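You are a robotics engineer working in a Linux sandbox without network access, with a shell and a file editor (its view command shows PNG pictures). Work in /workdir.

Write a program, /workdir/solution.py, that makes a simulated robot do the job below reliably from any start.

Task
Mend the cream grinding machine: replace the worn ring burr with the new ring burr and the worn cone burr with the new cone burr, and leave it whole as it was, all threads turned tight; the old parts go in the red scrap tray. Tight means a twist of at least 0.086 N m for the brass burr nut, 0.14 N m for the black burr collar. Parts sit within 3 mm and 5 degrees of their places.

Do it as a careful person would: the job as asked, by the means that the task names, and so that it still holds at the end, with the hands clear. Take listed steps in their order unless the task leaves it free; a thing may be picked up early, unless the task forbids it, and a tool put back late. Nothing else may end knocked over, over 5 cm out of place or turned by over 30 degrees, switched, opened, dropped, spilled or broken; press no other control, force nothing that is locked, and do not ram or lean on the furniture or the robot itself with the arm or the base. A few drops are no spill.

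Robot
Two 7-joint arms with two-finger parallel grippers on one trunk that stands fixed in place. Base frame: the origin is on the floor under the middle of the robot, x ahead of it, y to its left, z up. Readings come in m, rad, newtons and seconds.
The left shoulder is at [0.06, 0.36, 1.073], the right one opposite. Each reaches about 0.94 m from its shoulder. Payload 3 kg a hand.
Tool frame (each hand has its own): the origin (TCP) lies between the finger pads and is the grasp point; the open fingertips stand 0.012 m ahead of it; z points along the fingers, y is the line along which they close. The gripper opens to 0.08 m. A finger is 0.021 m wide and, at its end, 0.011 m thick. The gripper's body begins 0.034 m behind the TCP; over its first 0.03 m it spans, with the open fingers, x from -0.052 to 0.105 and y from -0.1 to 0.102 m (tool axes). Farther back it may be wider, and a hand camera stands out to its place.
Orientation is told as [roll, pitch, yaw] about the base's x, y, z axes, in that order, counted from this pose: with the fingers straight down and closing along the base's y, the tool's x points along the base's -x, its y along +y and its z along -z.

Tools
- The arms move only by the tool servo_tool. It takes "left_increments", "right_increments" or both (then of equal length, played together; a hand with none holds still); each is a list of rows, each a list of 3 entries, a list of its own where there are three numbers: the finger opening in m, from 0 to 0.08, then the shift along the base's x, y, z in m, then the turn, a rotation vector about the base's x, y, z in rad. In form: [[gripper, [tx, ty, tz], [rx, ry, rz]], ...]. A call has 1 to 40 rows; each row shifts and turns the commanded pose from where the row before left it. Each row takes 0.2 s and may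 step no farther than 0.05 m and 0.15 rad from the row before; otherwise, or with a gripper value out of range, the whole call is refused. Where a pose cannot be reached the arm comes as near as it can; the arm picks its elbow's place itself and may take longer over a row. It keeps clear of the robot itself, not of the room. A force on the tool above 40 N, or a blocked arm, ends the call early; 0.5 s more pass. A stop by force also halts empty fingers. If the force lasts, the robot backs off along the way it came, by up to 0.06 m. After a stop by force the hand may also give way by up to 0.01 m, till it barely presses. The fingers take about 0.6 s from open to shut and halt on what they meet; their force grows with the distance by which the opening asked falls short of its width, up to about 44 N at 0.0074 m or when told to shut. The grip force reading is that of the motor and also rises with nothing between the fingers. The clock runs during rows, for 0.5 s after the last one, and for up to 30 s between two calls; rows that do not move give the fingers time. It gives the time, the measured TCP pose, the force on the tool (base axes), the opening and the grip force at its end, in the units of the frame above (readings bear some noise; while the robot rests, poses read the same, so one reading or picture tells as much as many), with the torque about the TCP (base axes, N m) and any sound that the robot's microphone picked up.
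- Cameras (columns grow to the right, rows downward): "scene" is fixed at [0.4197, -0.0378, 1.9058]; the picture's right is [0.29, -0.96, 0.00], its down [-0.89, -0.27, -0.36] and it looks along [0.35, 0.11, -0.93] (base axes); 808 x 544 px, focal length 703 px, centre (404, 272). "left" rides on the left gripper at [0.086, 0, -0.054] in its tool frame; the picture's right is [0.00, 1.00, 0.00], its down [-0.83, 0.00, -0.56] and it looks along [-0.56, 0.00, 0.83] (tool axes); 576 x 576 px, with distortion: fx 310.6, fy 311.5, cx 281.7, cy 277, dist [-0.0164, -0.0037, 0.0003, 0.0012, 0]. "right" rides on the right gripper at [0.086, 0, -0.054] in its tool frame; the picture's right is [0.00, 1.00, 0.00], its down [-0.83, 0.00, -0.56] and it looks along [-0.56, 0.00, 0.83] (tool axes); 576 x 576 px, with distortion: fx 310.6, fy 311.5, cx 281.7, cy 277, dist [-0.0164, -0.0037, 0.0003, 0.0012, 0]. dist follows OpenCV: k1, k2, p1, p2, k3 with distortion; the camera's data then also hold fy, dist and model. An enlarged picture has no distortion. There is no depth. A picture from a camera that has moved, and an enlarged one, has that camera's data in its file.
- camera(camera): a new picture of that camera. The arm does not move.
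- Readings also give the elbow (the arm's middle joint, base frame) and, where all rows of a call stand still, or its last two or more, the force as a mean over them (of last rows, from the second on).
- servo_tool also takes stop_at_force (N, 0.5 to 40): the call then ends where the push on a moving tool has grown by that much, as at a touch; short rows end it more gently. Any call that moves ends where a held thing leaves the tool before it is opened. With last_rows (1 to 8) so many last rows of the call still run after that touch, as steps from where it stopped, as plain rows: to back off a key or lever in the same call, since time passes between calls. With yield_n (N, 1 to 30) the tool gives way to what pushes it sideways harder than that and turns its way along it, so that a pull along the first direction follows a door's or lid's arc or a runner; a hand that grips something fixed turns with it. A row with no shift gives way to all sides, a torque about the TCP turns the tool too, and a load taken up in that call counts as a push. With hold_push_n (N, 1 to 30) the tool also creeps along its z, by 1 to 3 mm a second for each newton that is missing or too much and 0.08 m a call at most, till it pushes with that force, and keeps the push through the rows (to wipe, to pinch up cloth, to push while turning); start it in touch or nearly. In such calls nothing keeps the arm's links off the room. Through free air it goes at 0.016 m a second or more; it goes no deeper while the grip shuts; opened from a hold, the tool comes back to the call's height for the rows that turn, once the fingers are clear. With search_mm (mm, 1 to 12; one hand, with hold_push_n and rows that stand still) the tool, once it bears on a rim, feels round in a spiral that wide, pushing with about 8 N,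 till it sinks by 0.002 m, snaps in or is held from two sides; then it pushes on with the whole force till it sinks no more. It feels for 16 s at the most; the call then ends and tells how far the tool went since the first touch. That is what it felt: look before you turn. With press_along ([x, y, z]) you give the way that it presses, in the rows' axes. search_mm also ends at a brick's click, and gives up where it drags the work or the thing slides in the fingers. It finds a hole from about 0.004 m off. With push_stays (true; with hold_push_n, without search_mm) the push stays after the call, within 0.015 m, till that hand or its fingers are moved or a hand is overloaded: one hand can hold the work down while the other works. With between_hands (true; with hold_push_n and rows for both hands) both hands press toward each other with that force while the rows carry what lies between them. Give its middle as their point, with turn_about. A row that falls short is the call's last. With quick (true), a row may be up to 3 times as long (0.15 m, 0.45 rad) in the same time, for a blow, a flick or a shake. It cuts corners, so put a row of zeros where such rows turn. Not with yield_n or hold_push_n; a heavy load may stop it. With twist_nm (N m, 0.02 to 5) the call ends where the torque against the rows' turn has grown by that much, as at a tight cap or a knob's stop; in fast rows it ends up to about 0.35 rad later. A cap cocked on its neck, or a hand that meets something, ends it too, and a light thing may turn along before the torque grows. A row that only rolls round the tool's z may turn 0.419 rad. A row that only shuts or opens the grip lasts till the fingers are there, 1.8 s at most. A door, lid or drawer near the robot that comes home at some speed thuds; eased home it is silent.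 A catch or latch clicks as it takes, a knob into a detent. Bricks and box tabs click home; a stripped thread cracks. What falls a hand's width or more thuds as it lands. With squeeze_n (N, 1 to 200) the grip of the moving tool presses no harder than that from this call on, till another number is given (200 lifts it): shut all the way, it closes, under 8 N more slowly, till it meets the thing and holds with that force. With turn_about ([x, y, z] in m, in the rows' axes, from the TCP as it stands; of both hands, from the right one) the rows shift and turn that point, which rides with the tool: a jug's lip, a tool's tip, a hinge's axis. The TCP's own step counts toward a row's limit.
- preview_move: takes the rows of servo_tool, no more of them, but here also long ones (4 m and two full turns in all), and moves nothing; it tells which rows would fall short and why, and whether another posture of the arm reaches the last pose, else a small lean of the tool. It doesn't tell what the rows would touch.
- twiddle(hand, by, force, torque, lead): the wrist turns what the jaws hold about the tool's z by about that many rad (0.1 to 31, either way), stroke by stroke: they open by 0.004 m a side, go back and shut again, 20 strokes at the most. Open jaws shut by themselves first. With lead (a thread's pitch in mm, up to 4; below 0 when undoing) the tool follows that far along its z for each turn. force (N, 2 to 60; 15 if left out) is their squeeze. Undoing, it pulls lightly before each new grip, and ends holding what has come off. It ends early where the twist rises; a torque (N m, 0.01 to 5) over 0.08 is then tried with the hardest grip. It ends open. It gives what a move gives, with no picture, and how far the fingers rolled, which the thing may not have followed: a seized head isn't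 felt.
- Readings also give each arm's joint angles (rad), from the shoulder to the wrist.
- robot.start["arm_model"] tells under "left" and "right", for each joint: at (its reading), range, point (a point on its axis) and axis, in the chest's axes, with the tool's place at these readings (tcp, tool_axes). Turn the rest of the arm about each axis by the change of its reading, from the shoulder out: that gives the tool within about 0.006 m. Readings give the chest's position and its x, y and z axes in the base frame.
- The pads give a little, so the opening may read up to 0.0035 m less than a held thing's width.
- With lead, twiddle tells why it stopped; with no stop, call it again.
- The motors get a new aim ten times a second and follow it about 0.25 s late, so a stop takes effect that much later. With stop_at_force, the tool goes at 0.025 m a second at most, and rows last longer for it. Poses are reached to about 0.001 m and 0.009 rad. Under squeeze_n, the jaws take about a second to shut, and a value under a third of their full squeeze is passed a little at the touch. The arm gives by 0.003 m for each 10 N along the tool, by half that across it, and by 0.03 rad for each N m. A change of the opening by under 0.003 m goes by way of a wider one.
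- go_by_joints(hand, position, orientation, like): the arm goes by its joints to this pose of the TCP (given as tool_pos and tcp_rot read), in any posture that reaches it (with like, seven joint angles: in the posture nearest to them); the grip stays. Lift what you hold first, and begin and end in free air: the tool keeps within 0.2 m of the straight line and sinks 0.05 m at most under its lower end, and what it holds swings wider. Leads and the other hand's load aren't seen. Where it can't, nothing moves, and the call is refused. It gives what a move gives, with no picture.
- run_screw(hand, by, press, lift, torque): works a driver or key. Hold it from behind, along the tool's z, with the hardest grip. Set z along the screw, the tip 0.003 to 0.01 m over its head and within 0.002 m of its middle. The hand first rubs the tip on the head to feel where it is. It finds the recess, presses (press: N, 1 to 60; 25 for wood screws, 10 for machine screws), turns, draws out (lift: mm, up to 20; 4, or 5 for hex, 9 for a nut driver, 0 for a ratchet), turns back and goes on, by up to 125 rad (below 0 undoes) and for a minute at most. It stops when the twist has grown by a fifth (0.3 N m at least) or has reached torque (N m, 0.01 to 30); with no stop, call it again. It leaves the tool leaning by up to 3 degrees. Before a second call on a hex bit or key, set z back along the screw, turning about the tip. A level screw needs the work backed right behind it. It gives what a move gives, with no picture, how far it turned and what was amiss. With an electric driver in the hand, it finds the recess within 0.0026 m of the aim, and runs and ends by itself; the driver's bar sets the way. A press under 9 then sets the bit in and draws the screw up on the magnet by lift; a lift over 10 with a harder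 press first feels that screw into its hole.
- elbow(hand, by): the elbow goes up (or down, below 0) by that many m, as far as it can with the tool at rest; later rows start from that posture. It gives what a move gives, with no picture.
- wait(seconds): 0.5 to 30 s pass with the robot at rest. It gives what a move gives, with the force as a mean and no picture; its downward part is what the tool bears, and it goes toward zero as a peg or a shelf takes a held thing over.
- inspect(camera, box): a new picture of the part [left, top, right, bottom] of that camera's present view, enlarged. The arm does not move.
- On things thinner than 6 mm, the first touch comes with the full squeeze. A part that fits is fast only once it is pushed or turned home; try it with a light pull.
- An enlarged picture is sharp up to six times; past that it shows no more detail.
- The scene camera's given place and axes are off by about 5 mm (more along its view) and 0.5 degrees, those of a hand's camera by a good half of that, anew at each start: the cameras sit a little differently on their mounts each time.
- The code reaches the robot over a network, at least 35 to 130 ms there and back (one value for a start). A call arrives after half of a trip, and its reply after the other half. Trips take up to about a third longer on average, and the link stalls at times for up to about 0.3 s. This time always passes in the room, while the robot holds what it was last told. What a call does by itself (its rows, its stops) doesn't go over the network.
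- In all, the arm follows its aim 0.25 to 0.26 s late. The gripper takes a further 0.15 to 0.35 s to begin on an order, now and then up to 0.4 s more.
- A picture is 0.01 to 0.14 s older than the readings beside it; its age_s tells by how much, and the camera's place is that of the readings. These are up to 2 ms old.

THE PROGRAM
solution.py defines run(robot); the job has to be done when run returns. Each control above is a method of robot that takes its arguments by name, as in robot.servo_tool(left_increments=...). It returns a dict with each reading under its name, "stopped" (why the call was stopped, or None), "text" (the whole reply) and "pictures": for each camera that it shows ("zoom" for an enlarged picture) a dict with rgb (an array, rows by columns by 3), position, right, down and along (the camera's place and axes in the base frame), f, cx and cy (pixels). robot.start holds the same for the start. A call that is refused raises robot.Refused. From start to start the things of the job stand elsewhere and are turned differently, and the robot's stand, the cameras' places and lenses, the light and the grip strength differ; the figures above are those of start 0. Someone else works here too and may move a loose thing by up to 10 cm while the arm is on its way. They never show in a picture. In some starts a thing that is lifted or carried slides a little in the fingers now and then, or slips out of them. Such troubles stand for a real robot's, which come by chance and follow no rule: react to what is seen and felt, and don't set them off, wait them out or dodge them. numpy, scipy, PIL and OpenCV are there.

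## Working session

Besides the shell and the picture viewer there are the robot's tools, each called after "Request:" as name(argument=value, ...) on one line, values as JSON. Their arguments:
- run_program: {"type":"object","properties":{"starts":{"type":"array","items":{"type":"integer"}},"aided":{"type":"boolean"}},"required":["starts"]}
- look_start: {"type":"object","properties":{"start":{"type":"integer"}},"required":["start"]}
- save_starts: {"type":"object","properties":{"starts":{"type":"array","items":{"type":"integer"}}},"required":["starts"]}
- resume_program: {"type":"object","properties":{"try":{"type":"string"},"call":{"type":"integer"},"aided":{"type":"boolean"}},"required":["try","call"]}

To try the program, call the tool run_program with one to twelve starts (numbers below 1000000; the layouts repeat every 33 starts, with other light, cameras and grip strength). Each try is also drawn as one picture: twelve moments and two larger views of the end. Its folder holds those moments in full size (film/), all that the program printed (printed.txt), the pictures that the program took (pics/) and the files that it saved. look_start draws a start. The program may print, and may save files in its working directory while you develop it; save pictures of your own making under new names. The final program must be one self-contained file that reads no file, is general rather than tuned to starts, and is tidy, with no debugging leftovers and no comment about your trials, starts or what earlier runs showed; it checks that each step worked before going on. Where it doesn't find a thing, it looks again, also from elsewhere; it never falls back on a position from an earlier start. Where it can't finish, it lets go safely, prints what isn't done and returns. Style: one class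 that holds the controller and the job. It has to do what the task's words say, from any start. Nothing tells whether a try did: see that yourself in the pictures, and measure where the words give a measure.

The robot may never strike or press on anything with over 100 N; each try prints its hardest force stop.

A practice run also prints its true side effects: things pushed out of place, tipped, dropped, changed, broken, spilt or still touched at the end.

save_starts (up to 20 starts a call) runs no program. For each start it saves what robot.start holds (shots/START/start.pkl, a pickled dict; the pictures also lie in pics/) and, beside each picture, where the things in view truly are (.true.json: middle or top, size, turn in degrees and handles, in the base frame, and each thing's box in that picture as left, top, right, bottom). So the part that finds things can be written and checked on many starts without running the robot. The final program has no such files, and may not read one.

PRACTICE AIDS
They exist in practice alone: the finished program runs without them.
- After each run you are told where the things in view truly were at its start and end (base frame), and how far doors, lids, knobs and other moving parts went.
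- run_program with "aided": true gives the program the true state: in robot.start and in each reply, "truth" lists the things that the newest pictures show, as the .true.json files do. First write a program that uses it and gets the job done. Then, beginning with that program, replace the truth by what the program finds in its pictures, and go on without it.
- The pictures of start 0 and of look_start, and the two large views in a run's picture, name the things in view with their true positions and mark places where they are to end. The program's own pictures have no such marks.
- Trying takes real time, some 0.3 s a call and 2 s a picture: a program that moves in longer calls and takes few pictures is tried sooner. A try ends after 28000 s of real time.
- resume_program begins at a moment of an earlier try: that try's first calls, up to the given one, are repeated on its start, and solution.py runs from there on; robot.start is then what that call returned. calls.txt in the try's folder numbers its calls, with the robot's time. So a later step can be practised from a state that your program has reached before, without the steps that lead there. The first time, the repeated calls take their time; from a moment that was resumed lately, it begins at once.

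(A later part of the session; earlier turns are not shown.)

```bash
cd /workdir && cp solution.py old/final_037.py && sed -n 1690,1831p solution.py
```

```text
        if self.holds(hand, name) and short > 0.003:
            self.feel(hand, pose[2] + 0.015 - self.aim[hand][2], force=15.0, speed=0.025)
            if self.holds(hand, name) and self.measured(hand)[2] > pose[2]:
                return
        secured = not threaded or (self.holds(hand, name) and self.screw_down(hand, name))
        self.release(hand)
        self.back_up(hand)
        self.find_on_machine(hand, name, secured)

    def where(self, name):
        if name in self.fitted:
            return "machine"
        if name in self.perched:
            return "shaft"
        if name not in self.loose:
            return None
        if self.loose[name][0][2] > self.machine[2] + 0.09:
            return "housing"
        return "tray" if self.in_tray(name) else "board"

    def find(self, hand, name):
        """After an attempt to move a part, see where it is now."""
        if self.where(name) in ("board", "tray") \
                and self.look_at(hand, name, *self.loose[name], 0.004):
            return
        near = self.loose.pop(name)[0] if name in self.loose else self.measured(hand)[:3]
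        if np.hypot(*(near - self.machine)[:2]) > 0.07 or not self.find_on_machine(hand, name):
            self.search(name, np.r_[near[:2], self.ground(near)])

    def fetch(self, name, goal, takers):
        """Try to get a part into a hand, if possible that of a taker. Gives the hand."""
        if self.where(name) in ("machine", "shaft"):
            hand = self.fitters()[-1]
            self.lift_off(hand, name)
            return hand
        for plan, act in ((self.pick_pose, self.pick), (self.wall_pose, self.drag),
                          (self.awkward_pose, self.pick)):
            options = {hand: plan(hand, name) for hand in HANDS}
            merits = {hand: option[0] + 0.01 * (hand in takers)
                      - 0.02 * abs(option[1][1] - self.shoulder[hand][1])
                      for hand, option in options.items() if option}
            if merits:
                hand = max(merits, key=merits.get)
                if goal == "machine" and hand in takers:
                    self.place_machine(hand)
                act(hand, name, plan)
                return hand
        other = self.in_the_way(name)
        if other:
            self.move(other, "board")
        else:
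            print(f"neither hand can get at the {name} where it seems to be")
            self.dead_ends.append(self.loose.pop(name)[0])
        return takers[0]

    def put_down(self, hand, takers, scrap=False):
        """Set the held part into the tray if it is scrap and can be, or else on the board.

        False if it slipped out of the hand first."""
        name = self.held[hand]
        for _ in range(4):
            if not self.holds(hand, name):
                print(f"the {name} slipped out of the {hand} hand")
                self.release(hand)
                return False
            pose = self.tray_pose(hand, name) if scrap else None
            pose = self.free_spot(hand, name, takers) if pose is None else pose
            if pose is not None and self.set_down(hand, name, pose):
                return True
        raise RuntimeError(f"there is no room to set the {name} down")

    def move(self, name, goal):
        """Take a part once towards the "board", "tray" or "machine", and see where it is."""
        takers = ["right"] if goal == "tray" else self.fitters()
        hand = self.fetch(name, goal, takers)
        if self.held[hand] and goal == "machine" and hand in takers:
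            self.fit(hand, name)
            if self.where(name):
                return
        scrap = goal == "tray" and hand in takers
        fell = self.held[hand] and not self.put_down(hand, takers, scrap)
        surprised, self.blocked = bool(self.blocked), []
        self.find(hand, name)
        if surprised:
            self.take_stock()
        if fell and self.where(name) == goal == "tray" \
                and (self.pick_pose("right", name) or self.awkward_pose("right", name)):
            self.move(name, goal)  # to lay it there properly

    def bring(self, name, goal):
        """Get a part to its goal, whatever happens on the way."""
        for _ in range(12):
            if self.where(name) != goal:
                self.move(name, goal)
        if self.where(name) != goal:
            raise RuntimeError(f"the {name} did not get to the {goal}")

    def undone(self):
        goals = {"worn ring": "tray", "worn cone": "tray", **dict.fromkeys(NEW_BUILD, "machine")}
        return {name: goal for name, goal in goals.items() if self.where(name) != goal}

    def mend(self):
        self.survey()
        for name in reversed(OLD_BUILD):
            self.bring(name, "tray" if name.startswith("worn") else "board")
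        for name in NEW_BUILD:
            self.bring(name, "machine")
        self.take_stock()
        for name, goal in self.undone().items():
            self.bring(name, goal)

    def withdraw(self, hand):
        """Let go safely of what the hand may hold, and take it clear of the work."""
        try:
            if self.held[hand]:
                self.put_down(hand, [hand])
        except RuntimeError:
            self.feel(hand, self.machine[2] - self.aim[hand][2], speed=0.02)
        if self.opening[hand] == 0:
            self.release(hand)
            self.back_up(hand)
        if not self.go(hand, self.rest[hand]):
            self.back_up(hand)
            self.go(hand, self.rest[hand])

    def run(self):
        try:
            self.mend()
            checked = True
        except (RuntimeError, self.robot.Refused) as trouble:
            print("stopped:", trouble)
            checked = False
        if self.machine is not None:
            for hand in sorted(HANDS, key=lambda hand: self.held[hand] is None):
                self.withdraw(hand)
        missing = ", ".join(f"the {name} to the {goal}" for name, goal in self.undone().items())
        print("the machine is mended" if checked and not missing else
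              "not done: " + (missing or "the last look over the work"))


def run(robot):
    BurrChange(robot).run()
```

Request:
run_program(starts=[550,551,552,553,554,555,556,557,558,559,560,561], aided=false)

```text
start 550: the program ran to its end; ended at 864 s after 495 calls; force stops 0; side effects: none; picture: runs/037_start550/film.png
truly, at the start (base frame, m): new cone burr middle [0.848, 0.205, 0.764], turned 116.0 degrees; new ring burr middle [0.693, 0.266, 0.764], turned -13.0 degrees; bean hopper middle [0.713, 0.01, 0.923], turned -90.0 degrees; black burr collar middle [0.713, 0.01, 0.885], turned -90.0 degrees; walnut hopper lid middle [0.713, 0.01, 0.955], turned -90.0 degrees; scrap top [0.808, -0.235, 0.756], turned -90.0 degrees
truly, at the end (base frame, m): bean hopper middle [0.713, 0.009, 0.923], turned -90.0 degrees; black burr collar middle [0.713, 0.01, 0.885], turned 76.0 degrees; walnut hopper lid middle [0.713, 0.009, 0.955], turned -90.0 degrees; worn ring burr middle [0.807, -0.273, 0.768], turned 152.0 degrees; worn cone burr middle [0.809, -0.209, 0.768], turned -37.0 degrees; scrap top [0.808, -0.235, 0.756], turned -90.0 degrees
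the nut holds against a twist of 0.11 N m or more
the collar holds against a twist of 0.17 N m or more
the machine is mended

start 551: the program ran to its end; ended at 796 s after 452 calls; force stops 0; side effects: none; picture: runs/037_start551/film.png
truly, at the start (base frame, m): new cone burr middle [0.79, 0.233, 0.764], turned 124.0 degrees; new ring burr middle [0.791, 0.127, 0.764], turned 58.0 degrees; bean hopper middle [0.763, 0.01, 0.923], turned -90.0 degrees; black burr collar middle [0.763, 0.01, 0.885], turned -90.0 degrees; walnut hopper lid middle [0.763, 0.01, 0.955], turned -90.0 degrees; scrap top [0.858, -0.235, 0.756], turned -90.0 degrees; cream grinding machine middle [0.745, 0.009, 0.826], turned -90.0 degrees
truly, at the end (base frame, m): bean hopper middle [0.763, 0.009, 0.923], turned -91.0 degrees; black burr collar middle [0.762, 0.009, 0.885], turned -35.0 degrees; walnut hopper lid middle [0.763, 0.009, 0.955], turned -91.0 degrees; worn ring burr middle [0.858, -0.276, 0.768], turned -54.0 degrees; worn cone burr middle [0.84, -0.216, 0.768], turned -105.0 degrees; scrap top [0.858, -0.235, 0.756], turned -90.0 degrees
the nut holds against a twist of 0.11 N m or more
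the collar holds against a twist of 0.17 N m or more
the machine is mended

start 552: the program ran to its end; ended at 887 s after 507 calls; force stops 0; side effects: none; picture: runs/037_start552/film.png
truly, at the start (base frame, m): new cone burr middle [0.795, 0.235, 0.764], turned 171.0 degrees; new ring burr middle [0.673, 0.168, 0.764], turned 54.0 degrees; bean hopper middle [0.763, 0.01, 0.923], turned -90.0 degrees; black burr collar middle [0.763, 0.01, 0.885], turned -90.0 degrees; walnut hopper lid middle [0.763, 0.01, 0.955], turned -90.0 degrees; scrap top [0.858, -0.235, 0.756], turned -90.0 degrees; cream grinding machine middle [0.745, 0.009, 0.826], turned -90.0 degrees
truly, at the end (base frame, m): bean hopper middle [0.764, 0.01, 0.923], turned -91.0 degrees; black burr collar middle [0.764, 0.01, 0.885], turned -39.0 degrees; walnut hopper lid middle [0.764, 0.01, 0.955], turned -91.0 degrees; worn ring burr middle [0.857, -0.275, 0.768], turned -54.0 degrees; worn cone burr middle [0.841, -0.21, 0.768], turned -119.0 degrees; scrap top [0.858, -0.235, 0.756], turned -90.0 degrees
the nut holds against a twist of 0.11 N m or more
the collar holds against a twist of 0.17 N m or more
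the machine is mended

start 553: the program ran to its end; ended at 812 s after 473 calls; force stops 0; side effects: none; picture: runs/037_start553/film.png
truly, at the start (base frame, m): new cone burr middle [0.608, 0.222, 0.764], turned 82.0 degrees; new ring burr middle [0.807, 0.173, 0.764], turned -14.0 degrees; bean hopper middle [0.713, 0.06, 0.923], turned -90.0 degrees; black burr collar middle [0.713, 0.06, 0.885], turned -90.0 degrees; walnut hopper lid middle [0.713, 0.06, 0.955], turned -90.0 degrees; scrap top [0.808, -0.185, 0.756], turned -90.0 degrees
truly, at the end (base frame, m): bean hopper middle [0.713, 0.059, 0.923], turned -90.0 degrees; black burr collar middle [0.713, 0.06, 0.885], turned 113.0 degrees; walnut hopper lid middle [0.713, 0.059, 0.955], turned -90.0 degrees; worn ring burr middle [0.806, -0.149, 0.768], turned -35.0 degrees; worn cone burr middle [0.807, -0.213, 0.768], turned -39.0 degrees; scrap top [0.808, -0.185, 0.756], turned -90.0 degrees
the nut holds against a twist of 0.11 N m or more
the collar holds against a twist of 0.17 N m or more
the machine is mended

start 554: the program ran to its end; ended at 839 s after 489 calls; force stops 0; side effects: none; picture: runs/037_start554/film.png
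truly, at the start (base frame, m): new cone burr middle [0.789, 0.239, 0.764], turned 102.0 degrees; new ring burr middle [0.745, 0.127, 0.764], turned -172.0 degrees; bean hopper middle [0.713, 0.01, 0.923], turned -90.0 degrees; black burr collar middle [0.713, 0.01, 0.885], turned -90.0 degrees; walnut hopper lid middle [0.713, 0.01, 0.955], turned -90.0 degrees; scrap top [0.808, -0.235, 0.756], turned -90.0 degrees; cream grinding machine middle [0.695, 0.009, 0.826], turned -90.0 degrees
truly, at the end (base frame, m): bean hopper middle [0.713, 0.009, 0.923], turned -86.0 degrees; black burr collar middle [0.713, 0.01, 0.885], turned 49.0 degrees; walnut hopper lid middle [0.713, 0.009, 0.955], turned -86.0 degrees; worn ring burr middle [0.808, -0.201, 0.768], turned -35.0 degrees; worn cone burr middle [0.807, -0.261, 0.768], turned 152.0 degrees; scrap top [0.808, -0.235, 0.756], turned -90.0 degrees
the nut holds against a twist of 0.11 N m or more
the collar holds against a twist of 0.17 N m or more
the machine is mended

start 555: the program ran to its end; ended at 872 s after 481 calls; force stops 0; side effects: none; picture: runs/037_start555/film.png
truly, at the start (base frame, m): new cone burr middle [0.665, 0.114, 0.764], turned 45.0 degrees; new ring burr middle [0.636, 0.254, 0.764], turned -81.0 degrees; bean hopper middle [0.713, 0.01, 0.923], turned -90.0 degrees; black burr collar middle [0.713, 0.01, 0.885], turned -90.0 degrees; walnut hopper lid middle [0.713, 0.01, 0.955], turned -90.0 degrees; scrap top [0.808, -0.235, 0.756], turned -90.0 degrees; cream grinding machine middle [0.695, 0.009, 0.826], turned -90.0 degrees
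truly, at the end (base frame, m): bean hopper middle [0.714, 0.01, 0.923], turned -91.0 degrees; black burr collar middle [0.713, 0.01, 0.885], turned 114.0 degrees; walnut hopper lid middle [0.714, 0.01, 0.955], turned -91.0 degrees; worn ring burr middle [0.806, -0.271, 0.768], turned 152.0 degrees; worn cone burr middle [0.808, -0.208, 0.768], turned -36.0 degrees; scrap top [0.808, -0.235, 0.756], turned -90.0 degrees
the nut holds against a twist of 0.11 N m or more
the collar holds against a twist of 0.17 N m or more
the machine is mended

start 556: the program ran to its end; ended at 1829 s after 1042 calls; force stops 0; side effects: none; picture: runs/037_start556/film.png
truly, at the start (base frame, m): new cone burr middle [0.592, 0.12, 0.764], turned 68.0 degrees; new ring burr middle [0.768, 0.124, 0.764], turned 28.0 degrees; bean hopper middle [0.713, 0.01, 0.923], turned -90.0 degrees; black burr collar middle [0.713, 0.01, 0.885], turned -90.0 degrees; walnut hopper lid middle [0.713, 0.01, 0.955], turned -90.0 degrees; scrap top [0.808, -0.235, 0.756], turned -90.0 degrees; cream grinding machine middle [0.695, 0.01, 0.826], turned -90.0 degrees
truly, at the end (base frame, m): bean hopper middle [0.713, 0.008, 0.923], turned -90.0 degrees; black burr collar middle [0.713, 0.008, 0.885], turned 173.0 degrees; walnut hopper lid middle [0.713, 0.008, 0.955], turned -90.0 degrees; worn ring burr middle [0.806, -0.196, 0.768], turned -35.0 degrees; worn cone burr middle [0.807, -0.26, 0.768], turned 151.0 degrees; scrap top [0.808, -0.233, 0.756], turned -90.0 degrees
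the nut holds against a twist of 0.11 N m or more
the collar holds against a twist of 0.17 N m or more
the collar holds against a twist of 0.17 N m or more
the collar holds against a twist of 0.17 N m or more
the collar holds against a twist of 0.17 N m or more
the collar holds against a twist of 0.17 N m or more
the collar holds against a twist of 0.17 N m or more
the collar holds against a twist of 0.17 N m or more
the machine is mended

start 557: the program ran to its end; ended at 857 s after 490 calls; force stops 0; side effects: none; picture: runs/037_start557/film.png
truly, at the start (base frame, m): new cone burr middle [0.603, 0.137, 0.764], turned -36.0 degrees; new ring burr middle [0.734, 0.244, 0.764], turned -101.0 degrees; bean hopper middle [0.713, 0.01, 0.923], turned -90.0 degrees; black burr collar middle [0.713, 0.01, 0.885], turned -90.0 degrees; walnut hopper lid middle [0.713, 0.01, 0.955], turned -90.0 degrees; scrap top [0.808, -0.235, 0.756], turned -90.0 degrees
truly, at the end (base frame, m): bean hopper middle [0.712, 0.01, 0.923], turned -91.0 degrees; black burr collar middle [0.713, 0.01, 0.885], turned 113.0 degrees; walnut hopper lid middle [0.712, 0.01, 0.955], turned -91.0 degrees; worn ring burr middle [0.81, -0.271, 0.768], turned 156.0 degrees; worn cone burr middle [0.809, -0.207, 0.768], turned -36.0 degrees; scrap top [0.808, -0.235, 0.756], turned -90.0 degrees
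the nut holds against a twist of 0.11 N m or more
the collar holds against a twist of 0.17 N m or more
the machine is mended

start 558: the program ran to its end; ended at 878 s after 514 calls; force stops 0; side effects: none; picture: runs/037_start558/film.png
truly, at the start (base frame, m): new cone burr middle [0.799, 0.225, 0.764], turned -134.0 degrees; new ring burr middle [0.84, 0.106, 0.764], turned 6.0 degrees; bean hopper middle [0.763, -0.04, 0.923], turned -90.0 degrees; black burr collar middle [0.763, -0.04, 0.885], turned -90.0 degrees; walnut hopper lid middle [0.763, -0.04, 0.955], turned -90.0 degrees; scrap top [0.858, -0.285, 0.756], turned -90.0 degrees
truly, at the end (base frame, m): bean hopper middle [0.762, -0.041, 0.923], turned -91.0 degrees; black burr collar middle [0.763, -0.04, 0.885], turned 113.0 degrees; walnut hopper lid middle [0.762, -0.041, 0.955], turned -91.0 degrees; worn ring burr middle [0.857, -0.324, 0.768], turned -39.0 degrees; worn cone burr middle [0.84, -0.255, 0.768], turned -118.0 degrees; scrap top [0.858, -0.285, 0.756], turned -90.0 degrees
the nut holds against a twist of 0.11 N m or more
the collar holds against a twist of 0.17 N m or more
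the machine is mended

start 559: the program ran to its end; ended at 797 s after 454 calls; force stops 0; side effects: none; picture: runs/037_start559/film.png
truly, at the start (base frame, m): new cone burr middle [0.656, 0.252, 0.764], turned 38.0 degrees; new ring burr middle [0.733, 0.304, 0.764], turned -127.0 degrees; bean hopper middle [0.713, 0.06, 0.923], turned -90.0 degrees; black burr collar middle [0.713, 0.06, 0.885], turned -90.0 degrees; walnut hopper lid middle [0.713, 0.06, 0.955], turned -90.0 degrees; scrap top [0.808, -0.185, 0.756], turned -90.0 degrees; cream grinding machine middle [0.695, 0.059, 0.826], turned -90.0 degrees
truly, at the end (base frame, m): bean hopper middle [0.712, 0.059, 0.923], turned -91.0 degrees; black burr collar middle [0.713, 0.059, 0.885], turned 111.0 degrees; walnut hopper lid middle [0.712, 0.059, 0.955], turned -91.0 degrees; worn ring burr middle [0.809, -0.149, 0.768], turned -35.0 degrees; worn cone burr middle [0.809, -0.212, 0.768], turned -40.0 degrees; scrap top [0.808, -0.185, 0.756], turned -90.0 degrees
the nut holds against a twist of 0.11 N m or more
the collar holds against a twist of 0.17 N m or more
the machine is mended

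start 560: the program ran to its end; ended at 543 s after 279 calls; force stops 0; side effects: none; picture: runs/037_start560/film.png
truly, at the start (base frame, m): new cone burr middle [0.806, 0.061, 0.764], turned 150.0 degrees; new ring burr middle [0.799, 0.177, 0.764], turned -113.0 degrees; bean hopper middle [0.763, -0.04, 0.923], turned -90.0 degrees; black burr collar middle [0.763, -0.04, 0.885], turned -90.0 degrees; walnut hopper lid middle [0.763, -0.04, 0.955], turned -90.0 degrees; scrap top [0.858, -0.285, 0.756], turned -90.0 degrees
truly, at the end (base frame, m): new cone burr middle [0.875, 0.009, 0.764], turned 144.0 degrees; new ring burr middle [0.799, 0.177, 0.764], turned -113.0 degrees; bean hopper middle [0.699, -0.206, 0.783], turned -84.0 degrees; brass burr nut middle [0.687, 0.116, 0.76], turned 46.0 degrees; black burr collar middle [0.673, -0.341, 0.771], turned -81.0 degrees; walnut hopper lid middle [0.699, -0.206, 0.815], turned -84.0 degrees; worn ring burr middle [0.857, -0.324, 0.768], turned -40.0 degrees; worn cone burr middle [0.841, -0.256, 0.768], turned -119.0 degrees; scrap top [0.858, -0.285, 0.756], turned -90.0 degrees
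neither hand can get at the new cone where it seems to be
stopped: the new cone is nowhere to be seen within reach
not done: the new cone to the machine, the nut to the machine, the new ring to the machine, the collar to the machine, the hopper to the machine

start 561: the program ran to its end; ended at 888 s after 542 calls; force stops 0; side effects: none; picture: runs/037_start561/film.png
truly, at the start (base frame, m): new cone burr middle [0.655, 0.193, 0.764], turned -126.0 degrees; new ring burr middle [0.823, 0.285, 0.764], turned -32.0 degrees; bean hopper middle [0.763, 0.06, 0.923], turned -90.0 degrees; black burr collar middle [0.763, 0.06, 0.885], turned -90.0 degrees; walnut hopper lid middle [0.763, 0.06, 0.955], turned -90.0 degrees; scrap top [0.858, -0.185, 0.756], turned -90.0 degrees
truly, at the end (base frame, m): bean hopper middle [0.763, 0.06, 0.923], turned -89.0 degrees; black burr collar middle [0.763, 0.059, 0.885], turned 115.0 degrees; walnut hopper lid middle [0.763, 0.06, 0.955], turned -89.0 degrees; worn ring burr middle [0.855, -0.222, 0.768], turned -119.0 degrees; worn cone burr middle [0.847, -0.158, 0.768], turned -172.0 degrees; scrap top [0.858, -0.186, 0.756], turned -90.0 degrees
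the nut holds against a twist of 0.11 N m or more
the collar holds against a twist of 0.17 N m or more
the machine is mended
```

View /workdir/runs/037_start560/film.png

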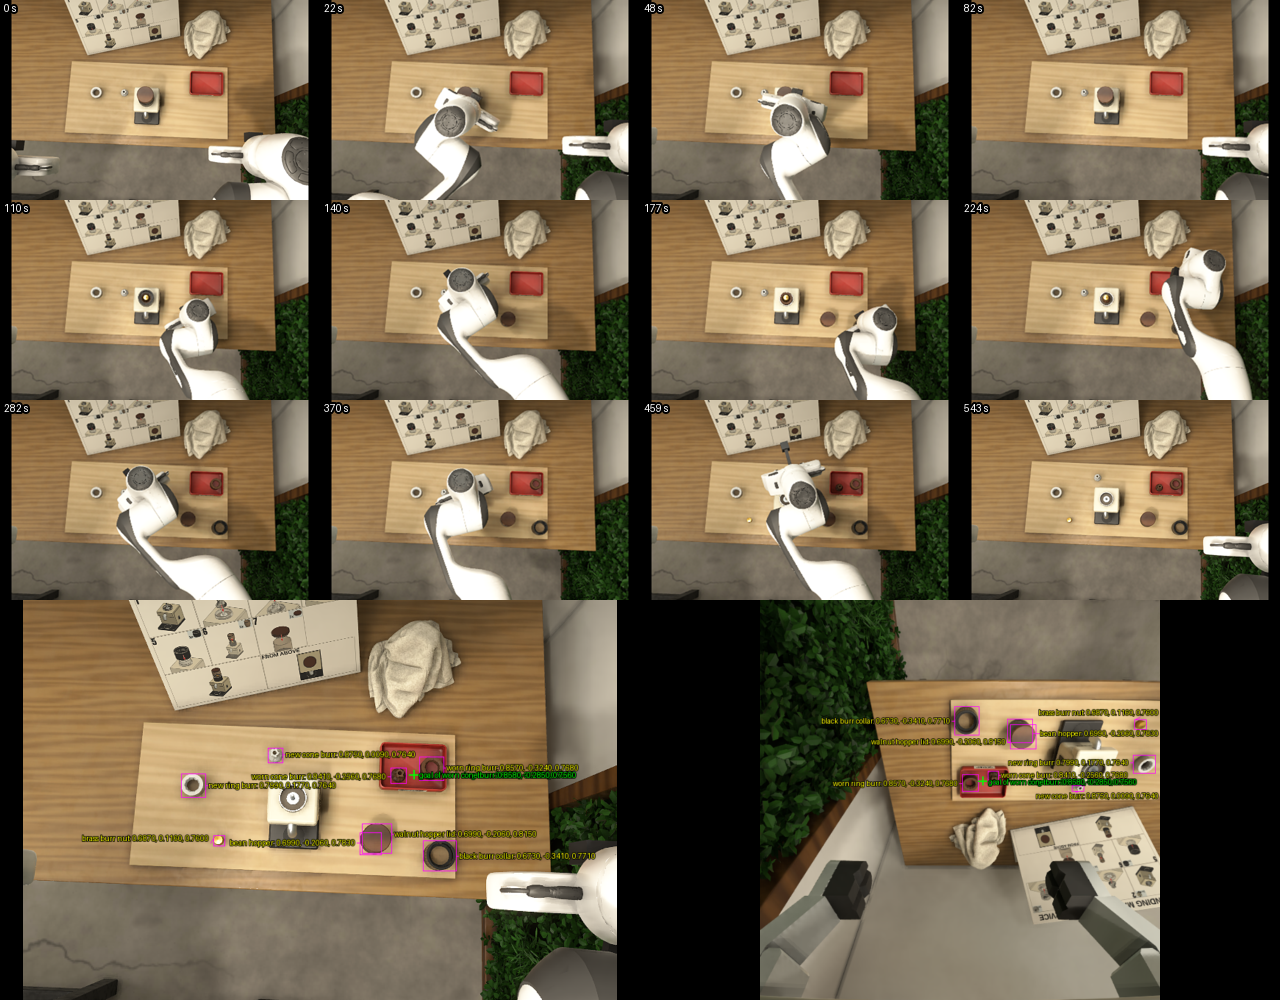

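View /workdir/runs/037_start556/film.png

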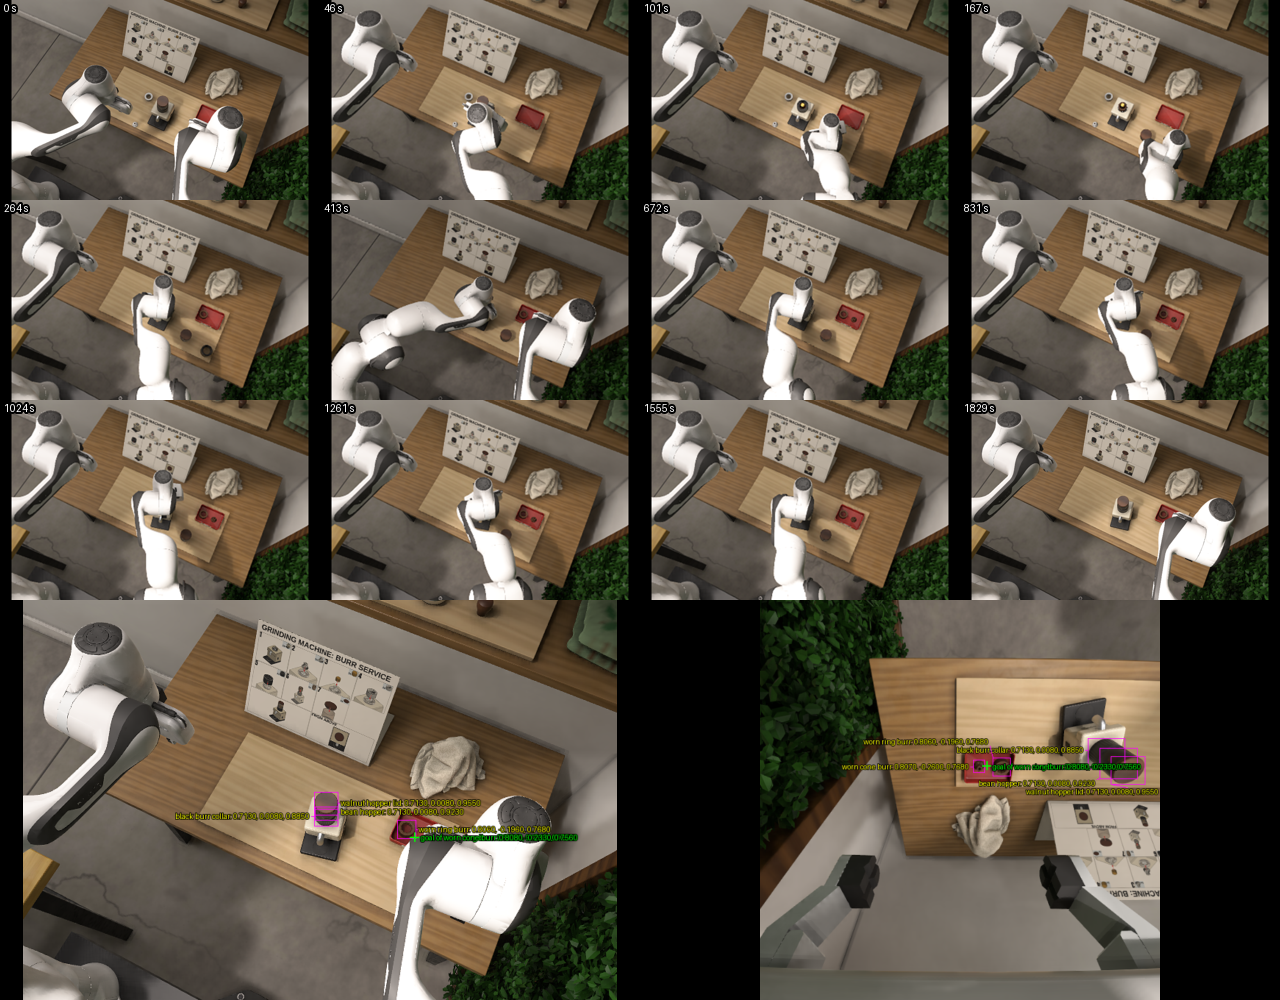

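```bash
cd /workdir && cat src/20_plan.py
```

```text
    # ------------------------------------------------------------------ room and reach

    def wrist(self, hand, poses):
        """Where the wrist is when it is turned towards the shoulder."""
        along = tool_axes(poses)[..., 2]
        flange = poses[..., :3] - WRIST_BACK * along
        inward = self.shoulder[hand] - flange
        inward -= along * np.sum(inward * along, -1, keepdims=True)
        return flange + WRIST_SIDE * inward / np.linalg.norm(inward, axis=-1, keepdims=True)

    def reach(self, hand, poses):
        """How much arm length is to spare in each pose."""
        return ARM_LENGTH - np.linalg.norm(self.wrist(hand, poses) - self.shoulder[hand], axis=-1)

    def within_reach(self, hand, poses):
        """The poses, drawn towards the shoulder as far as needed."""
        poses = np.array(poses)
        inward = self.shoulder[hand][:2] - poses[..., :2]
        inward /= np.linalg.norm(inward, axis=-1, keepdims=True)
        for _ in range(5):
            poses[..., :2] += inward * np.maximum(0.004 - self.reach(hand, poses), 0)[..., None]
        return poses

    def fitters(self):
        """The hands that can work straight over the shaft."""
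        poses = np.array([[*raised(self.machine, height), 0, 0, 0] for height in (0.13, 0.225)])
        return [hand for hand in HANDS if self.reach(hand, poses).min() > 0.004]

    def turns_of(self, hand, place, count=23):
        return self.azimuth(hand, place) + np.linspace(*YAW_RANGE[hand], count)

    @staticmethod
    def hand_points(poses, opening):
        """Points on the fingers and on the rest of the hand, for each pose."""
        fingers = [(x, side * (opening / 2 + thick * part), z)
                   for z, thick in ((FINGER_TIP, 0.011), (-0.008, 0.017), (-0.022, 0.027))
                   for x in (-0.0105, 0.0, 0.0105) for side in (-1, 1) for part in (0, 1)]
        axes = np.swapaxes(tool_axes(poses), 1, 2)
        return [poses[:, None, :3] + points @ axes for points in (np.array(fingers), HAND_BODY)]

    def load_points(self, hand, poses):
        """Points on the held part, for each pose."""
        points = surface(self.held[hand], *self.in_hand[hand])
        return poses[:, None, :3] + points @ np.swapaxes(tool_axes(poses), 1, 2)

    def lowest(self, hand, poses):
        """The height of the lowest point of the held part and the fingers, for each pose."""
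        fingers = self.hand_points(poses, shape_of(self.held[hand])["width"])[0]
        return np.hstack([self.load_points(hand, poses), fingers])[..., 2].min(1)

    def on_board(self, points):
        """Points given in the board's frame, in the base frame."""
        return self.board + points @ turned(self.board_yaw).T

    def ground(self, points):
        """The height of the table, the board, the tray's floor or the machine at each point."""
        level = np.full(np.shape(points)[:-1], self.machine[2])
        if self.board is not None:
            level[~within(points, self.board, self.board_yaw, BOARD_HALF)] -= BOARD_THICKNESS
        if self.tray is not None:
            level[within(points, self.tray, self.tray_yaw, TRAY_HALF)] = self.tray[2] + TRAY_FLOOR
        for middle, halves, yaw, _, top in self.machine_boxes()[1::-1]:
            level[within(points, middle, yaw, halves)] = top
        return level

    def machine_boxes(self):
        return [(self.machine + turned(self.machine_yaw) @ ((a + b) / 2, (c + d) / 2, 0),
                 ((b - a) / 2, (d - c) / 2), self.machine_yaw, 0, self.machine[2] + top)
                for a, b, c, d, top in MACHINE_BOXES]

    def obstacles(self, without=()):
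        """Upright rounded boxes: middle, half sizes, yaw, rounding and top."""
        found = self.machine_boxes()
        found += [(self.machine, (0, 0), 0, radius, self.machine[2] + top)
                  for radius, top in ((0.028, 0.122), (0.004, 0.149))]
        parts = {name: (raised(self.machine, shape_of(name)["seat"]), UP) for name in self.fitted}
        parts.update({name: (foot, UP) for name, foot in self.perched.items()}, **self.loose)
        for name, (foot, axis) in parts.items():
            if name not in without:
                radius = shape_of(name)["radius"]
                found += [(end, (0, 0), 0, radius, end[2] + radius * np.hypot(*axis[:2]))
                          for end in (foot, foot + axis * shape_of(name)["height"])]
        if self.tray is not None:
            for k, side in itertools.product((0, 1), (-1, 1)):
                halves, offset = np.array(TRAY_HALF), np.zeros(3)
                offset[k], halves[k] = side * (halves[k] - 0.002), 0.002
                found.append((self.tray + turned(self.tray_yaw) @ offset, halves, self.tray_yaw, 0,
                              self.tray[2] + TRAY_HEIGHT))
        return found + [(point, (0, 0), 0, 0.035, point[2]) for point in self.blocked]

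    def surroundings(self):
        """Obstacles for what stands behind the board and beside the table."""
        middle, yaw = self.machine if self.board is None else self.board, self.board_yaw
        return [(middle + turned(yaw) @ offset, halves, yaw, 0, middle[2] + top)
                for offset, halves, top in SURROUNDINGS]

    def room(self, hand, poses, opening, target=None, laden=False):
        """The least gap between the arm (with its load) and the things round it, for each pose.

        The hand may touch the target."""
        poses = np.atleast_2d(poses)
        fingers, body = self.hand_points(poses, opening)
        others = self.obstacles(without=(target,)) + self.surroundings()
        footing = surface(target, *self.loose[target])[:, 2].min() if target in self.loose else 0.0
        higher = [obstacle for obstacle in others if obstacle[-1] > footing + 0.003]
        gaps = [clearance(fingers, higher).min(1), clearance(body, others).min(1),
                body[..., 2].min(1) - self.machine[2]]
        if target:  # nothing else may come between the pads
            swept = [self.hand_points(poses, opening - 0.005 * k)[0] for k in range(1, 5)]
            gaps.append(clearance(np.hstack(swept), higher).min(1) + 0.002)
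        wrist = self.wrist(hand, poses)[:, None]
        elbow = self.shoulder[hand] + (wrist - self.shoulder[hand]) * 0.4 + 0.04 * UP
        hinge = np.cross(elbow - wrist, tool_axes(poses)[:, None, :, 2])
        hinge /= np.linalg.norm(hinge, axis=-1, keepdims=True)
        bone = wrist + (elbow - wrist) * np.linspace(0, 0.6, 5)[:, None]
        forearm = np.hstack([bone + hinge * side for side in (-0.07, 0.0, 0.07)])
        gaps += [clearance(forearm, others).min(1) - 0.06,
                 forearm[..., 2].min(1) - self.machine[2] - 0.06]
        if laden:
            gaps.append(clearance(self.load_points(hand, poses), others).min(1))
        return np.min(gaps, 0)

    def poses_at(self, hand, name, foot, tilts=UPRIGHT):
        """Poses in which the hand holds a part that stands at this foot."""
        shape = shape_of(name)
        poses = np.array([[*raised(foot, shape["grip"]), *tilt, yaw]
                          for tilt in tilts for yaw in self.turns_of(hand, foot)])
        poses[:, 2] += 0.007 * np.abs(np.sin(poses[:, 4]))
        tips = self.hand_points(poses, gape(name))[0][..., 2].min(1)
        return raised(poses, np.maximum(foot[2] + 0.002 - tips, 0))

    def placing_poses(self, hand, spot, tilts):
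        """Poses in which the held part is down on this spot."""
        poses = np.array([[0, 0, 0, *tilt, yaw]
                          for tilt in tilts for yaw in self.turns_of(hand, spot)])
        middles = self.load_points(hand, poses)[..., :2].mean(1)
        poses[:, :3] = spot - np.c_[middles, self.lowest(hand, poses)]
        return poses

    def merits(self, hand, poses, opening, target=None, laden=False, cost=None):
        """How handy each of the poses is: minus infinity if it will not do."""
        if cost is None:
            cost = np.abs(poses[:, 3:5]) @ (0.05, 0.03) + 0.004 * poses[:, 3:5].any(1)
        for failed in self.failed_poses[hand]:
            alike = np.linalg.norm((poses - failed) / np.repeat([0.012, 0.4], 3), axis=1) < 1
            cost = cost + 0.02 * alike
        spare = np.minimum(self.reach(hand, poses), self.reach(hand, raised(poses, 0.06)))
        room, possible = np.zeros(len(poses)), (spare > 0.004) & np.isfinite(cost)
        if possible.any():
            room[possible] = self.room(hand, poses[possible], opening, target, laden)
        merit = np.minimum(room, 0.018) + 0.3 * np.minimum(spare, 0.015) - cost \
            - 0.0006 * np.abs(poses[:, 5] - self.azimuth(hand, poses))
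        return np.where(room < 0.003, -np.inf, merit)

    def handiest(self, hand, poses, *conditions, **more):
        """The best of the poses: (merit, pose), or None if none will do."""
        merit = self.merits(hand, poses, *conditions, **more)
        return (merit.max(), poses[np.argmax(merit)]) if np.isfinite(merit.max()) else None

    def pick_pose(self, hand, name):
        """How the hand can best get at a loose part: (merit, pose), or None."""
        foot, axis = self.loose[name]
        if lean_of(axis) > 0.1:
            return self.tilted_pose(hand, name, foot, axis)
        for tilts in (UPRIGHT, PITCHED, LEANING):
            option = self.handiest(hand, self.poses_at(hand, name, foot, tilts), gape(name), name)
            if option and option[0] > (0.009 if tilts is UPRIGHT else 0.0):
                break
        return option

    def awkward_pose(self, hand, name):
        """Like pick_pose, with any grip that will hold, for a part that is hemmed in."""
        return self.tilted_pose(hand, name, *self.loose[name], hemmed_in=True)

    def tilted_pose(self, hand, name, foot, axis, hemmed_in=False):
        """How to grip a part that is not upright or is hemmed in: (merit, pose), or None.

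        Best is a grip square to its axis, so that a turn about the closing line rights it."""
        shape = shape_of(name)
        yaws = self.turns_of(hand, foot)
        low, high = yaws[[0, -1]]
        bearing, quarters = np.arctan2(axis[1], axis[0]), np.pi / 2 * np.arange(-6, 7)
        offsets, rolls = [0j], [0.0]  # an offset goes along the tool's x and, imaginary, its z
        if hemmed_in:
            offsets, rolls = [0, -0.005j, -0.004, 0.004], [0.0, -0.2, 0.2]
            yaws = np.r_[yaws, bearing + quarters, self.machine_yaw + quarters]
        elif lean_of(axis) < 3.0:
            yaws = bearing + quarters[::2]
        pitches = np.clip([lean_of(axis), -lean_of(axis), *np.linspace(-0.8, 1, 19)], -0.8, 1)
        shifts, offsets, *turns = map(np.ravel, np.meshgrid(
            np.array([0.0, -0.2, 0.2]) * shape["height"], offsets, rolls, pitches,
            yaws[(low <= yaws) & (yaws <= high)]))
        poses = np.c_[(foot + np.outer(shape["grip"] - 0.006 + shifts, axis), *turns)]
        near = self.reach(hand, poses) > -0.015
        if not near.any():
            return None
        poses, shifts, offsets = poses[near], shifts[near], offsets[near]
        axes = tool_axes(poses)
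        corners = (surface(name, foot, axis) - poses[:, None, :3]) @ axes
        offsets -= 1j * np.maximum(-corners[..., 2].min(1) - PALM - 0.002, 0)
        middles = (corners[..., 1].max(1) + corners[..., 1].min(1)) / 2
        steps = np.c_[offsets.real, middles, offsets.imag - 0.006]
        poses[:, :3] += np.sum(axes * steps[:, None], 2)
        tips, body = self.hand_points(poses, gape(name))
        lift = np.maximum(np.max(self.ground(tips) + 0.002 - tips[..., 2], 1),
                          self.machine[2] + 0.005 - body[..., 2].min(1)).clip(0)
        poses[:, 2] += lift
        spine = foot + np.outer(np.arange(0.001, shape["height"] - 0.0015, 0.001), axis)
        spine = np.abs((spine - poses[:, None, :3]) @ axes)
        covered = 0.001 * np.sum((spine[..., 0] < 0.0095) & (spine[..., 2] < 0.011), 1)
        held_axis = axis @ axes
        lean, slant = askew(held_axis), np.abs(held_axis[:, 1])
        remains = np.abs(lean + np.clip(-lean, *LOW_PITCH_RANGE))
        remains = np.arccos(np.cos(remains) * np.hypot(held_axis[:, 0], held_axis[:, 2]) / 1.0001)
        cost = 0.012 * np.abs(lean) + 0.004 * (np.abs(lean) > 0.01) + 0.03 * remains \
            + 0.03 * quarter_turns(name, remains) + lift + 2 * np.abs(offsets) \
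            + 0.5 * np.abs(shifts) + 0.1 * slant * (1 - slant) + 0.03 * np.abs(poses[:, 3]) \
            + 3 * np.maximum(0.008 - covered, 0)
        unfit = (np.ptp(corners[..., 1], axis=1) > gape(name) - 0.007) | (covered < 0.003) \
            | (slant > (0.8 if "bore" in shape else 1.1))
        return self.handiest(hand, poses, gape(name), name, cost=np.where(unfit, np.inf, cost))

    def in_the_way(self, name):
        """Another loose part that helps to keep both hands from this one, or None."""
        parts = self.loose
        others = [other for other in parts if other != name and not self.in_tray(other)
                  and any(self.pick_pose(hand, other) for hand in HANDS)]
        others.sort(key=lambda other: np.linalg.norm(parts[other][0] - parts[name][0]))
        for group in (g for count in (1, 2, 3) for g in itertools.combinations(others[:3], count)):
            self.loose = {other: parts[other] for other in parts if other not in group}
            free = any(self.pick_pose(h, name) or self.awkward_pose(h, name) for h in HANDS)
            self.loose = parts
            if free:
                return group[0]
        return None

    def wall_pose(self, hand, name):
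        """How the hand best pinches the near wall of a hollow part: (least gap, pose), or None."""
        shape = shape_of(name)
        foot, axis = self.loose[name]
        if "bore" not in shape or lean_of(axis) > 0.1:
            return None
        turns = self.poses_at(hand, name, foot, lattice((0.5, 0.5), 0.16))[:, 3:]
        for step in (0.1, 0.05, 0.025, 0.012, 0.006):
            poses = np.c_[0 * turns, turns]
            closing, along = np.moveaxis(tool_axes(poses), -1, 0)[1:]
            closing = closing * np.sign(closing @ (self.shoulder[hand] - foot))[:, None]
            poses[:, :3] = raised(foot, shape["height"] - 0.0055) - FINGER_TIP * along \
                + WALL_OPENING / 2 * closing + (shape["bore"] - 0.0085) * closing * (1, 1, 0)
            gaps = np.min([self.reach(hand, poses), self.room(hand, poses, WALL_OPENING, name),
                           self.hand_points(poses, WALL_OPENING)[0][..., 2].min(1) - foot[2]], 0)
            best = np.argsort(0.001 * np.abs(turns[:, :2]).sum(1) - np.minimum(gaps, 0.01))[:10]
            turns = (turns[best, None] + lattice((1, 1, 1), 1) * step).reshape(-1, 3)
        gap, pose = gaps[best[0]], poses[best[0]]
        return (gap, pose) if gap > 0 and self.drag_way(hand, name, pose) is not None else None

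    def drag_way(self, hand, name, pose):
        """The shift by which the hand, from this pose, takes a part out into the open."""
        foot, radius = self.loose[name][0], shape_of(name)["radius"]
        spots, merit = self.spot_merits(name, [hand])
        others = self.obstacles(without=(name,))
        for k in np.argsort(np.linalg.norm(spots - foot, axis=1) - 2 * merit):
            shifts = np.linspace(0, 1, 12)[:, None] * (spots[k] - foot)
            poses = pose + np.c_[shifts, 0 * shifts]
            gaps = np.array([clearance(foot + shifts + 0.005 * UP, others) - radius,
                             self.reach(hand, poses), self.room(hand, poses, WALL_OPENING, name)])
            if np.all(gaps >= np.minimum(gaps[:, :1], 0.005) - 0.0002):
                return shifts[-1]
        return None

    def righting_pitches(self, hand):
        """Pitches of the tool at which the held part can be set down, the best first."""
        axis = self.in_hand[hand][1]
        lean = askew(axis)
        if abs(lean) < 0.1 or abs(axis[1]) > 0.8:
            return [0.0, -0.15, 0.15]
        return np.clip(-lean, *LOW_PITCH_RANGE) + np.sign(lean) * np.array([0.0, 0.15, 0.3, 0.5])

    def bare_board(self, name, gap):
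        """Places on the board at which a part stands this far from all else."""
        radius = shape_of(name)["radius"]
        halves = np.array(BOARD_HALF) - radius - 0.01
        spots = self.on_board(lattice((*halves, 0.0), 0.012))
        spots = spots[~within(spots, self.tray, self.tray_yaw, TRAY_HALF)]
        others = self.obstacles(without=(name,)) + self.surroundings()
        gaps = clearance(raised(spots, 0.005), others) - radius
        return spots[gaps > gap], gaps[gaps > gap]

    def spot_merits(self, name, takers):
        """Places to set a part down at, and how well each keeps it out of the way."""
        shape = shape_of(name)
        spots, gaps = self.bare_board(name, 0.012)
        merit = np.minimum(gaps, 0.075) - 0.1 * np.linalg.norm(spots - self.machine, axis=1)
        for other, (foot, _) in self.loose.items():
            if other == name or (self.in_tray(other) and name != "hopper"):
                continue
            wanted = 0.17 if "hopper" in (name, other) else 0.1
            merit -= 0.5 * np.maximum(wanted - np.linalg.norm(spots - foot, axis=1), 0)
            options = [option for option in (self.pick_pose(h, other) for h in HANDS) if option]
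            if options and not self.in_tray(other):
                pose = max(options, key=lambda option: option[0])[1]
                points = np.hstack(self.hand_points(pose[None], 0.08))[0]
                points = points[points[:, 2] < self.machine[2] + shape["height"] + 0.01]
                near = np.linalg.norm(spots[:, None, :2] - points[:, :2], axis=2).min(1, initial=1)
                merit[near < shape["radius"] + 0.015] -= 0.1
        tcp = np.c_[raised(spots, shape["grip"]), np.zeros((len(spots), 3))]
        spare = {hand: self.reach(hand, tcp) for hand in HANDS}
        if len(self.fitters()) == 1 and name in OLD_BUILD and name in NEW_BUILD:
            merit -= np.maximum(np.minimum(*spare.values()) + 0.04, 0)  # where burrs change hands
        merit[np.max([spare[hand] for hand in takers], 0) < 0.012] -= 1.0
        return spots, merit

    def ease_of_fetching(self, name, foot, axis, takers):
        """The merit of the best pose in which one of the takers could get at a part here."""
        options = [self.tilted_pose(hand, name, foot, axis) if axis[2] < 1 else
                   self.handiest(hand, self.poses_at(hand, name, foot), gape(name))
                   for hand in takers]
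        return max([option[0] for option in options if option], default=-0.25)

    def free_spot(self, hand, name, takers):
        """The pose in which to set the held part down so that one of the takers can fetch it."""
        held_axis = self.in_hand[hand][1]
        apart, takers = (0.01, takers) if lean_of(-held_axis) < 0.1 else (0.04, HANDS)
        spots, merit = self.spot_merits(name, takers)
        best = (-np.inf, None)
        for rank, pitch in enumerate(self.righting_pitches(hand)):
            tried, found = [], 0
            for k in np.argsort(-merit):
                if any(np.linalg.norm(spots[k] - spot) < apart for spot in tried):
                    continue
                poses = self.placing_poses(hand, spots[k], [(0.0, pitch)])
                here = self.merits(hand, poses, gape(name), cost=0.0)
                if not np.isfinite(here.max()):
                    continue
                for j in [j for j in np.argsort(-here) if np.isfinite(here[j])]:
                    foot, axis = resting(name, spots[k], tool_axes(poses[j]) @ held_axis)
                    later = self.ease_of_fetching(name, foot, axis, takers)
                    option = (merit[k] + 2 * (here[j] + later) - 0.1 * (rank > 0), poses[j])
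                    best = max(best, option, key=lambda each: each[0])
                    if abs(axis[2]) == 1:  # on its end, the yaw makes no difference
                        break
                tried.append(spots[k])
                found += 1 if later > -0.25 else 0.1
                if found >= 12:
                    break
            if best[0] > -0.1:
                break
        return best[1]

    def tray_pose(self, hand, name):
        """The pose in which to set a worn part into the tray, or None if there is none."""
        shape = shape_of(name)
        opening = shape["width"] + 0.012
        first = not any(self.in_tray(other) for other in self.loose)
        options = []
        for spot in lattice((0.019, 0.037, 0.0), 0.009):
            foot = raised(self.tray + turned(self.tray_yaw) @ spot, TRAY_FLOOR)
            poses = self.placing_poses(hand, foot, SLIGHT)
            option = self.handiest(hand, poses, opening, laden=True)
            if option:
                options.append((option[0] + first * abs(spot[1]), option[1]))
        return max(options, key=lambda option: option[0])[1] if options else None

    def in_tray(self, name):
        if name not in self.loose:
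            return False
        middle = middle_of(name, *self.loose[name])
        return within(middle, self.tray, self.tray_yaw, np.array(TRAY_HALF) - 0.012)

    def way(self, hand, goal):
        """Poses that lead from where the hand is to over the goal, as high as needed."""
        start, load = self.aim[hand], self.held[hand]
        opening = max(self.opening[hand], self.now[hand + "_width"])
        share = np.linspace(0, 1, 25)
        progress = share * np.linalg.norm((goal - start) * [1, 1, 0, 0.1, 0.1, 0.1])
        at_ends = self.room(hand, np.array([start, goal]), opening, laden=bool(load))

        def is_free(way, growth):
            """Whether the room grows from what it is at the ends to what is wanted."""
            needed = np.min(at_ends + growth * np.c_[progress, progress[::-1]], 1) - 0.001
            needed = np.minimum(needed, headroom(load) if load else 0.018)
            return np.all(self.room(hand, way, opening, laden=bool(load)) >= needed)

        ceiling = self.machine[2] + 0.45
        for level in np.arange(min(start[2], goal[2], ceiling - 0.01), ceiling, 0.01):
            ends = np.array([start, goal])
            ends[:, 2] = np.maximum(ends[:, 2], level)
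            ends = self.within_reach(hand, ends)
            line = ends[0] + np.outer(share, ends[1] - ends[0])
            way = self.within_reach(hand, line)
            if is_free(way, 0.3):
                break
        gone = share[::2] * np.hypot(*(goal - start)[:2])
        for flat, slope in itertools.product((0.12, 0.08, 0.04, 0.0), (1, 3)) if load else ():
            # A part is carried low where it can be, and comes in level.
            sinking = np.maximum(slope * (gone[::-1] - flat), np.minimum(gone[::-1], 0.005))
            heights = np.minimum(start[2] + slope * gone, goal[2] + sinking)
            heights = np.minimum(np.interp(share, share[::2], heights), way[:, 2])
            lower = self.within_reach(hand, raised(way, heights - way[:, 2]))
            if is_free(lower, 0.1):
                way = lower
                break
        return ends if np.allclose(way, line, atol=0.001) else way[::2]

    def go(self, hand, goal):
        """Rise, cross over and sink to the goal. False if that was cut short or a part was lost."""
        other, load = HANDS[hand == "left"], self.held[hand]
        if load and not self.holds(hand, load):
            return False
        if np.linalg.norm(self.aim[other][:3] - self.rest[other][:3]) > 0.02 \
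                and goal is not self.rest[hand]:
            self.go(other, self.rest[other])
        self.tuck_elbow(hand)
        way = self.way(hand, goal)
        if load is None:
            return self.travel(hand, [*way, goal], speed=0.22, settle=2) is None
        stop = self.travel(hand, way, 0.15, settle=0) or self.travel(hand, goal, 0.06, settle=2)
        return stop is None and self.holds(hand, load)
```

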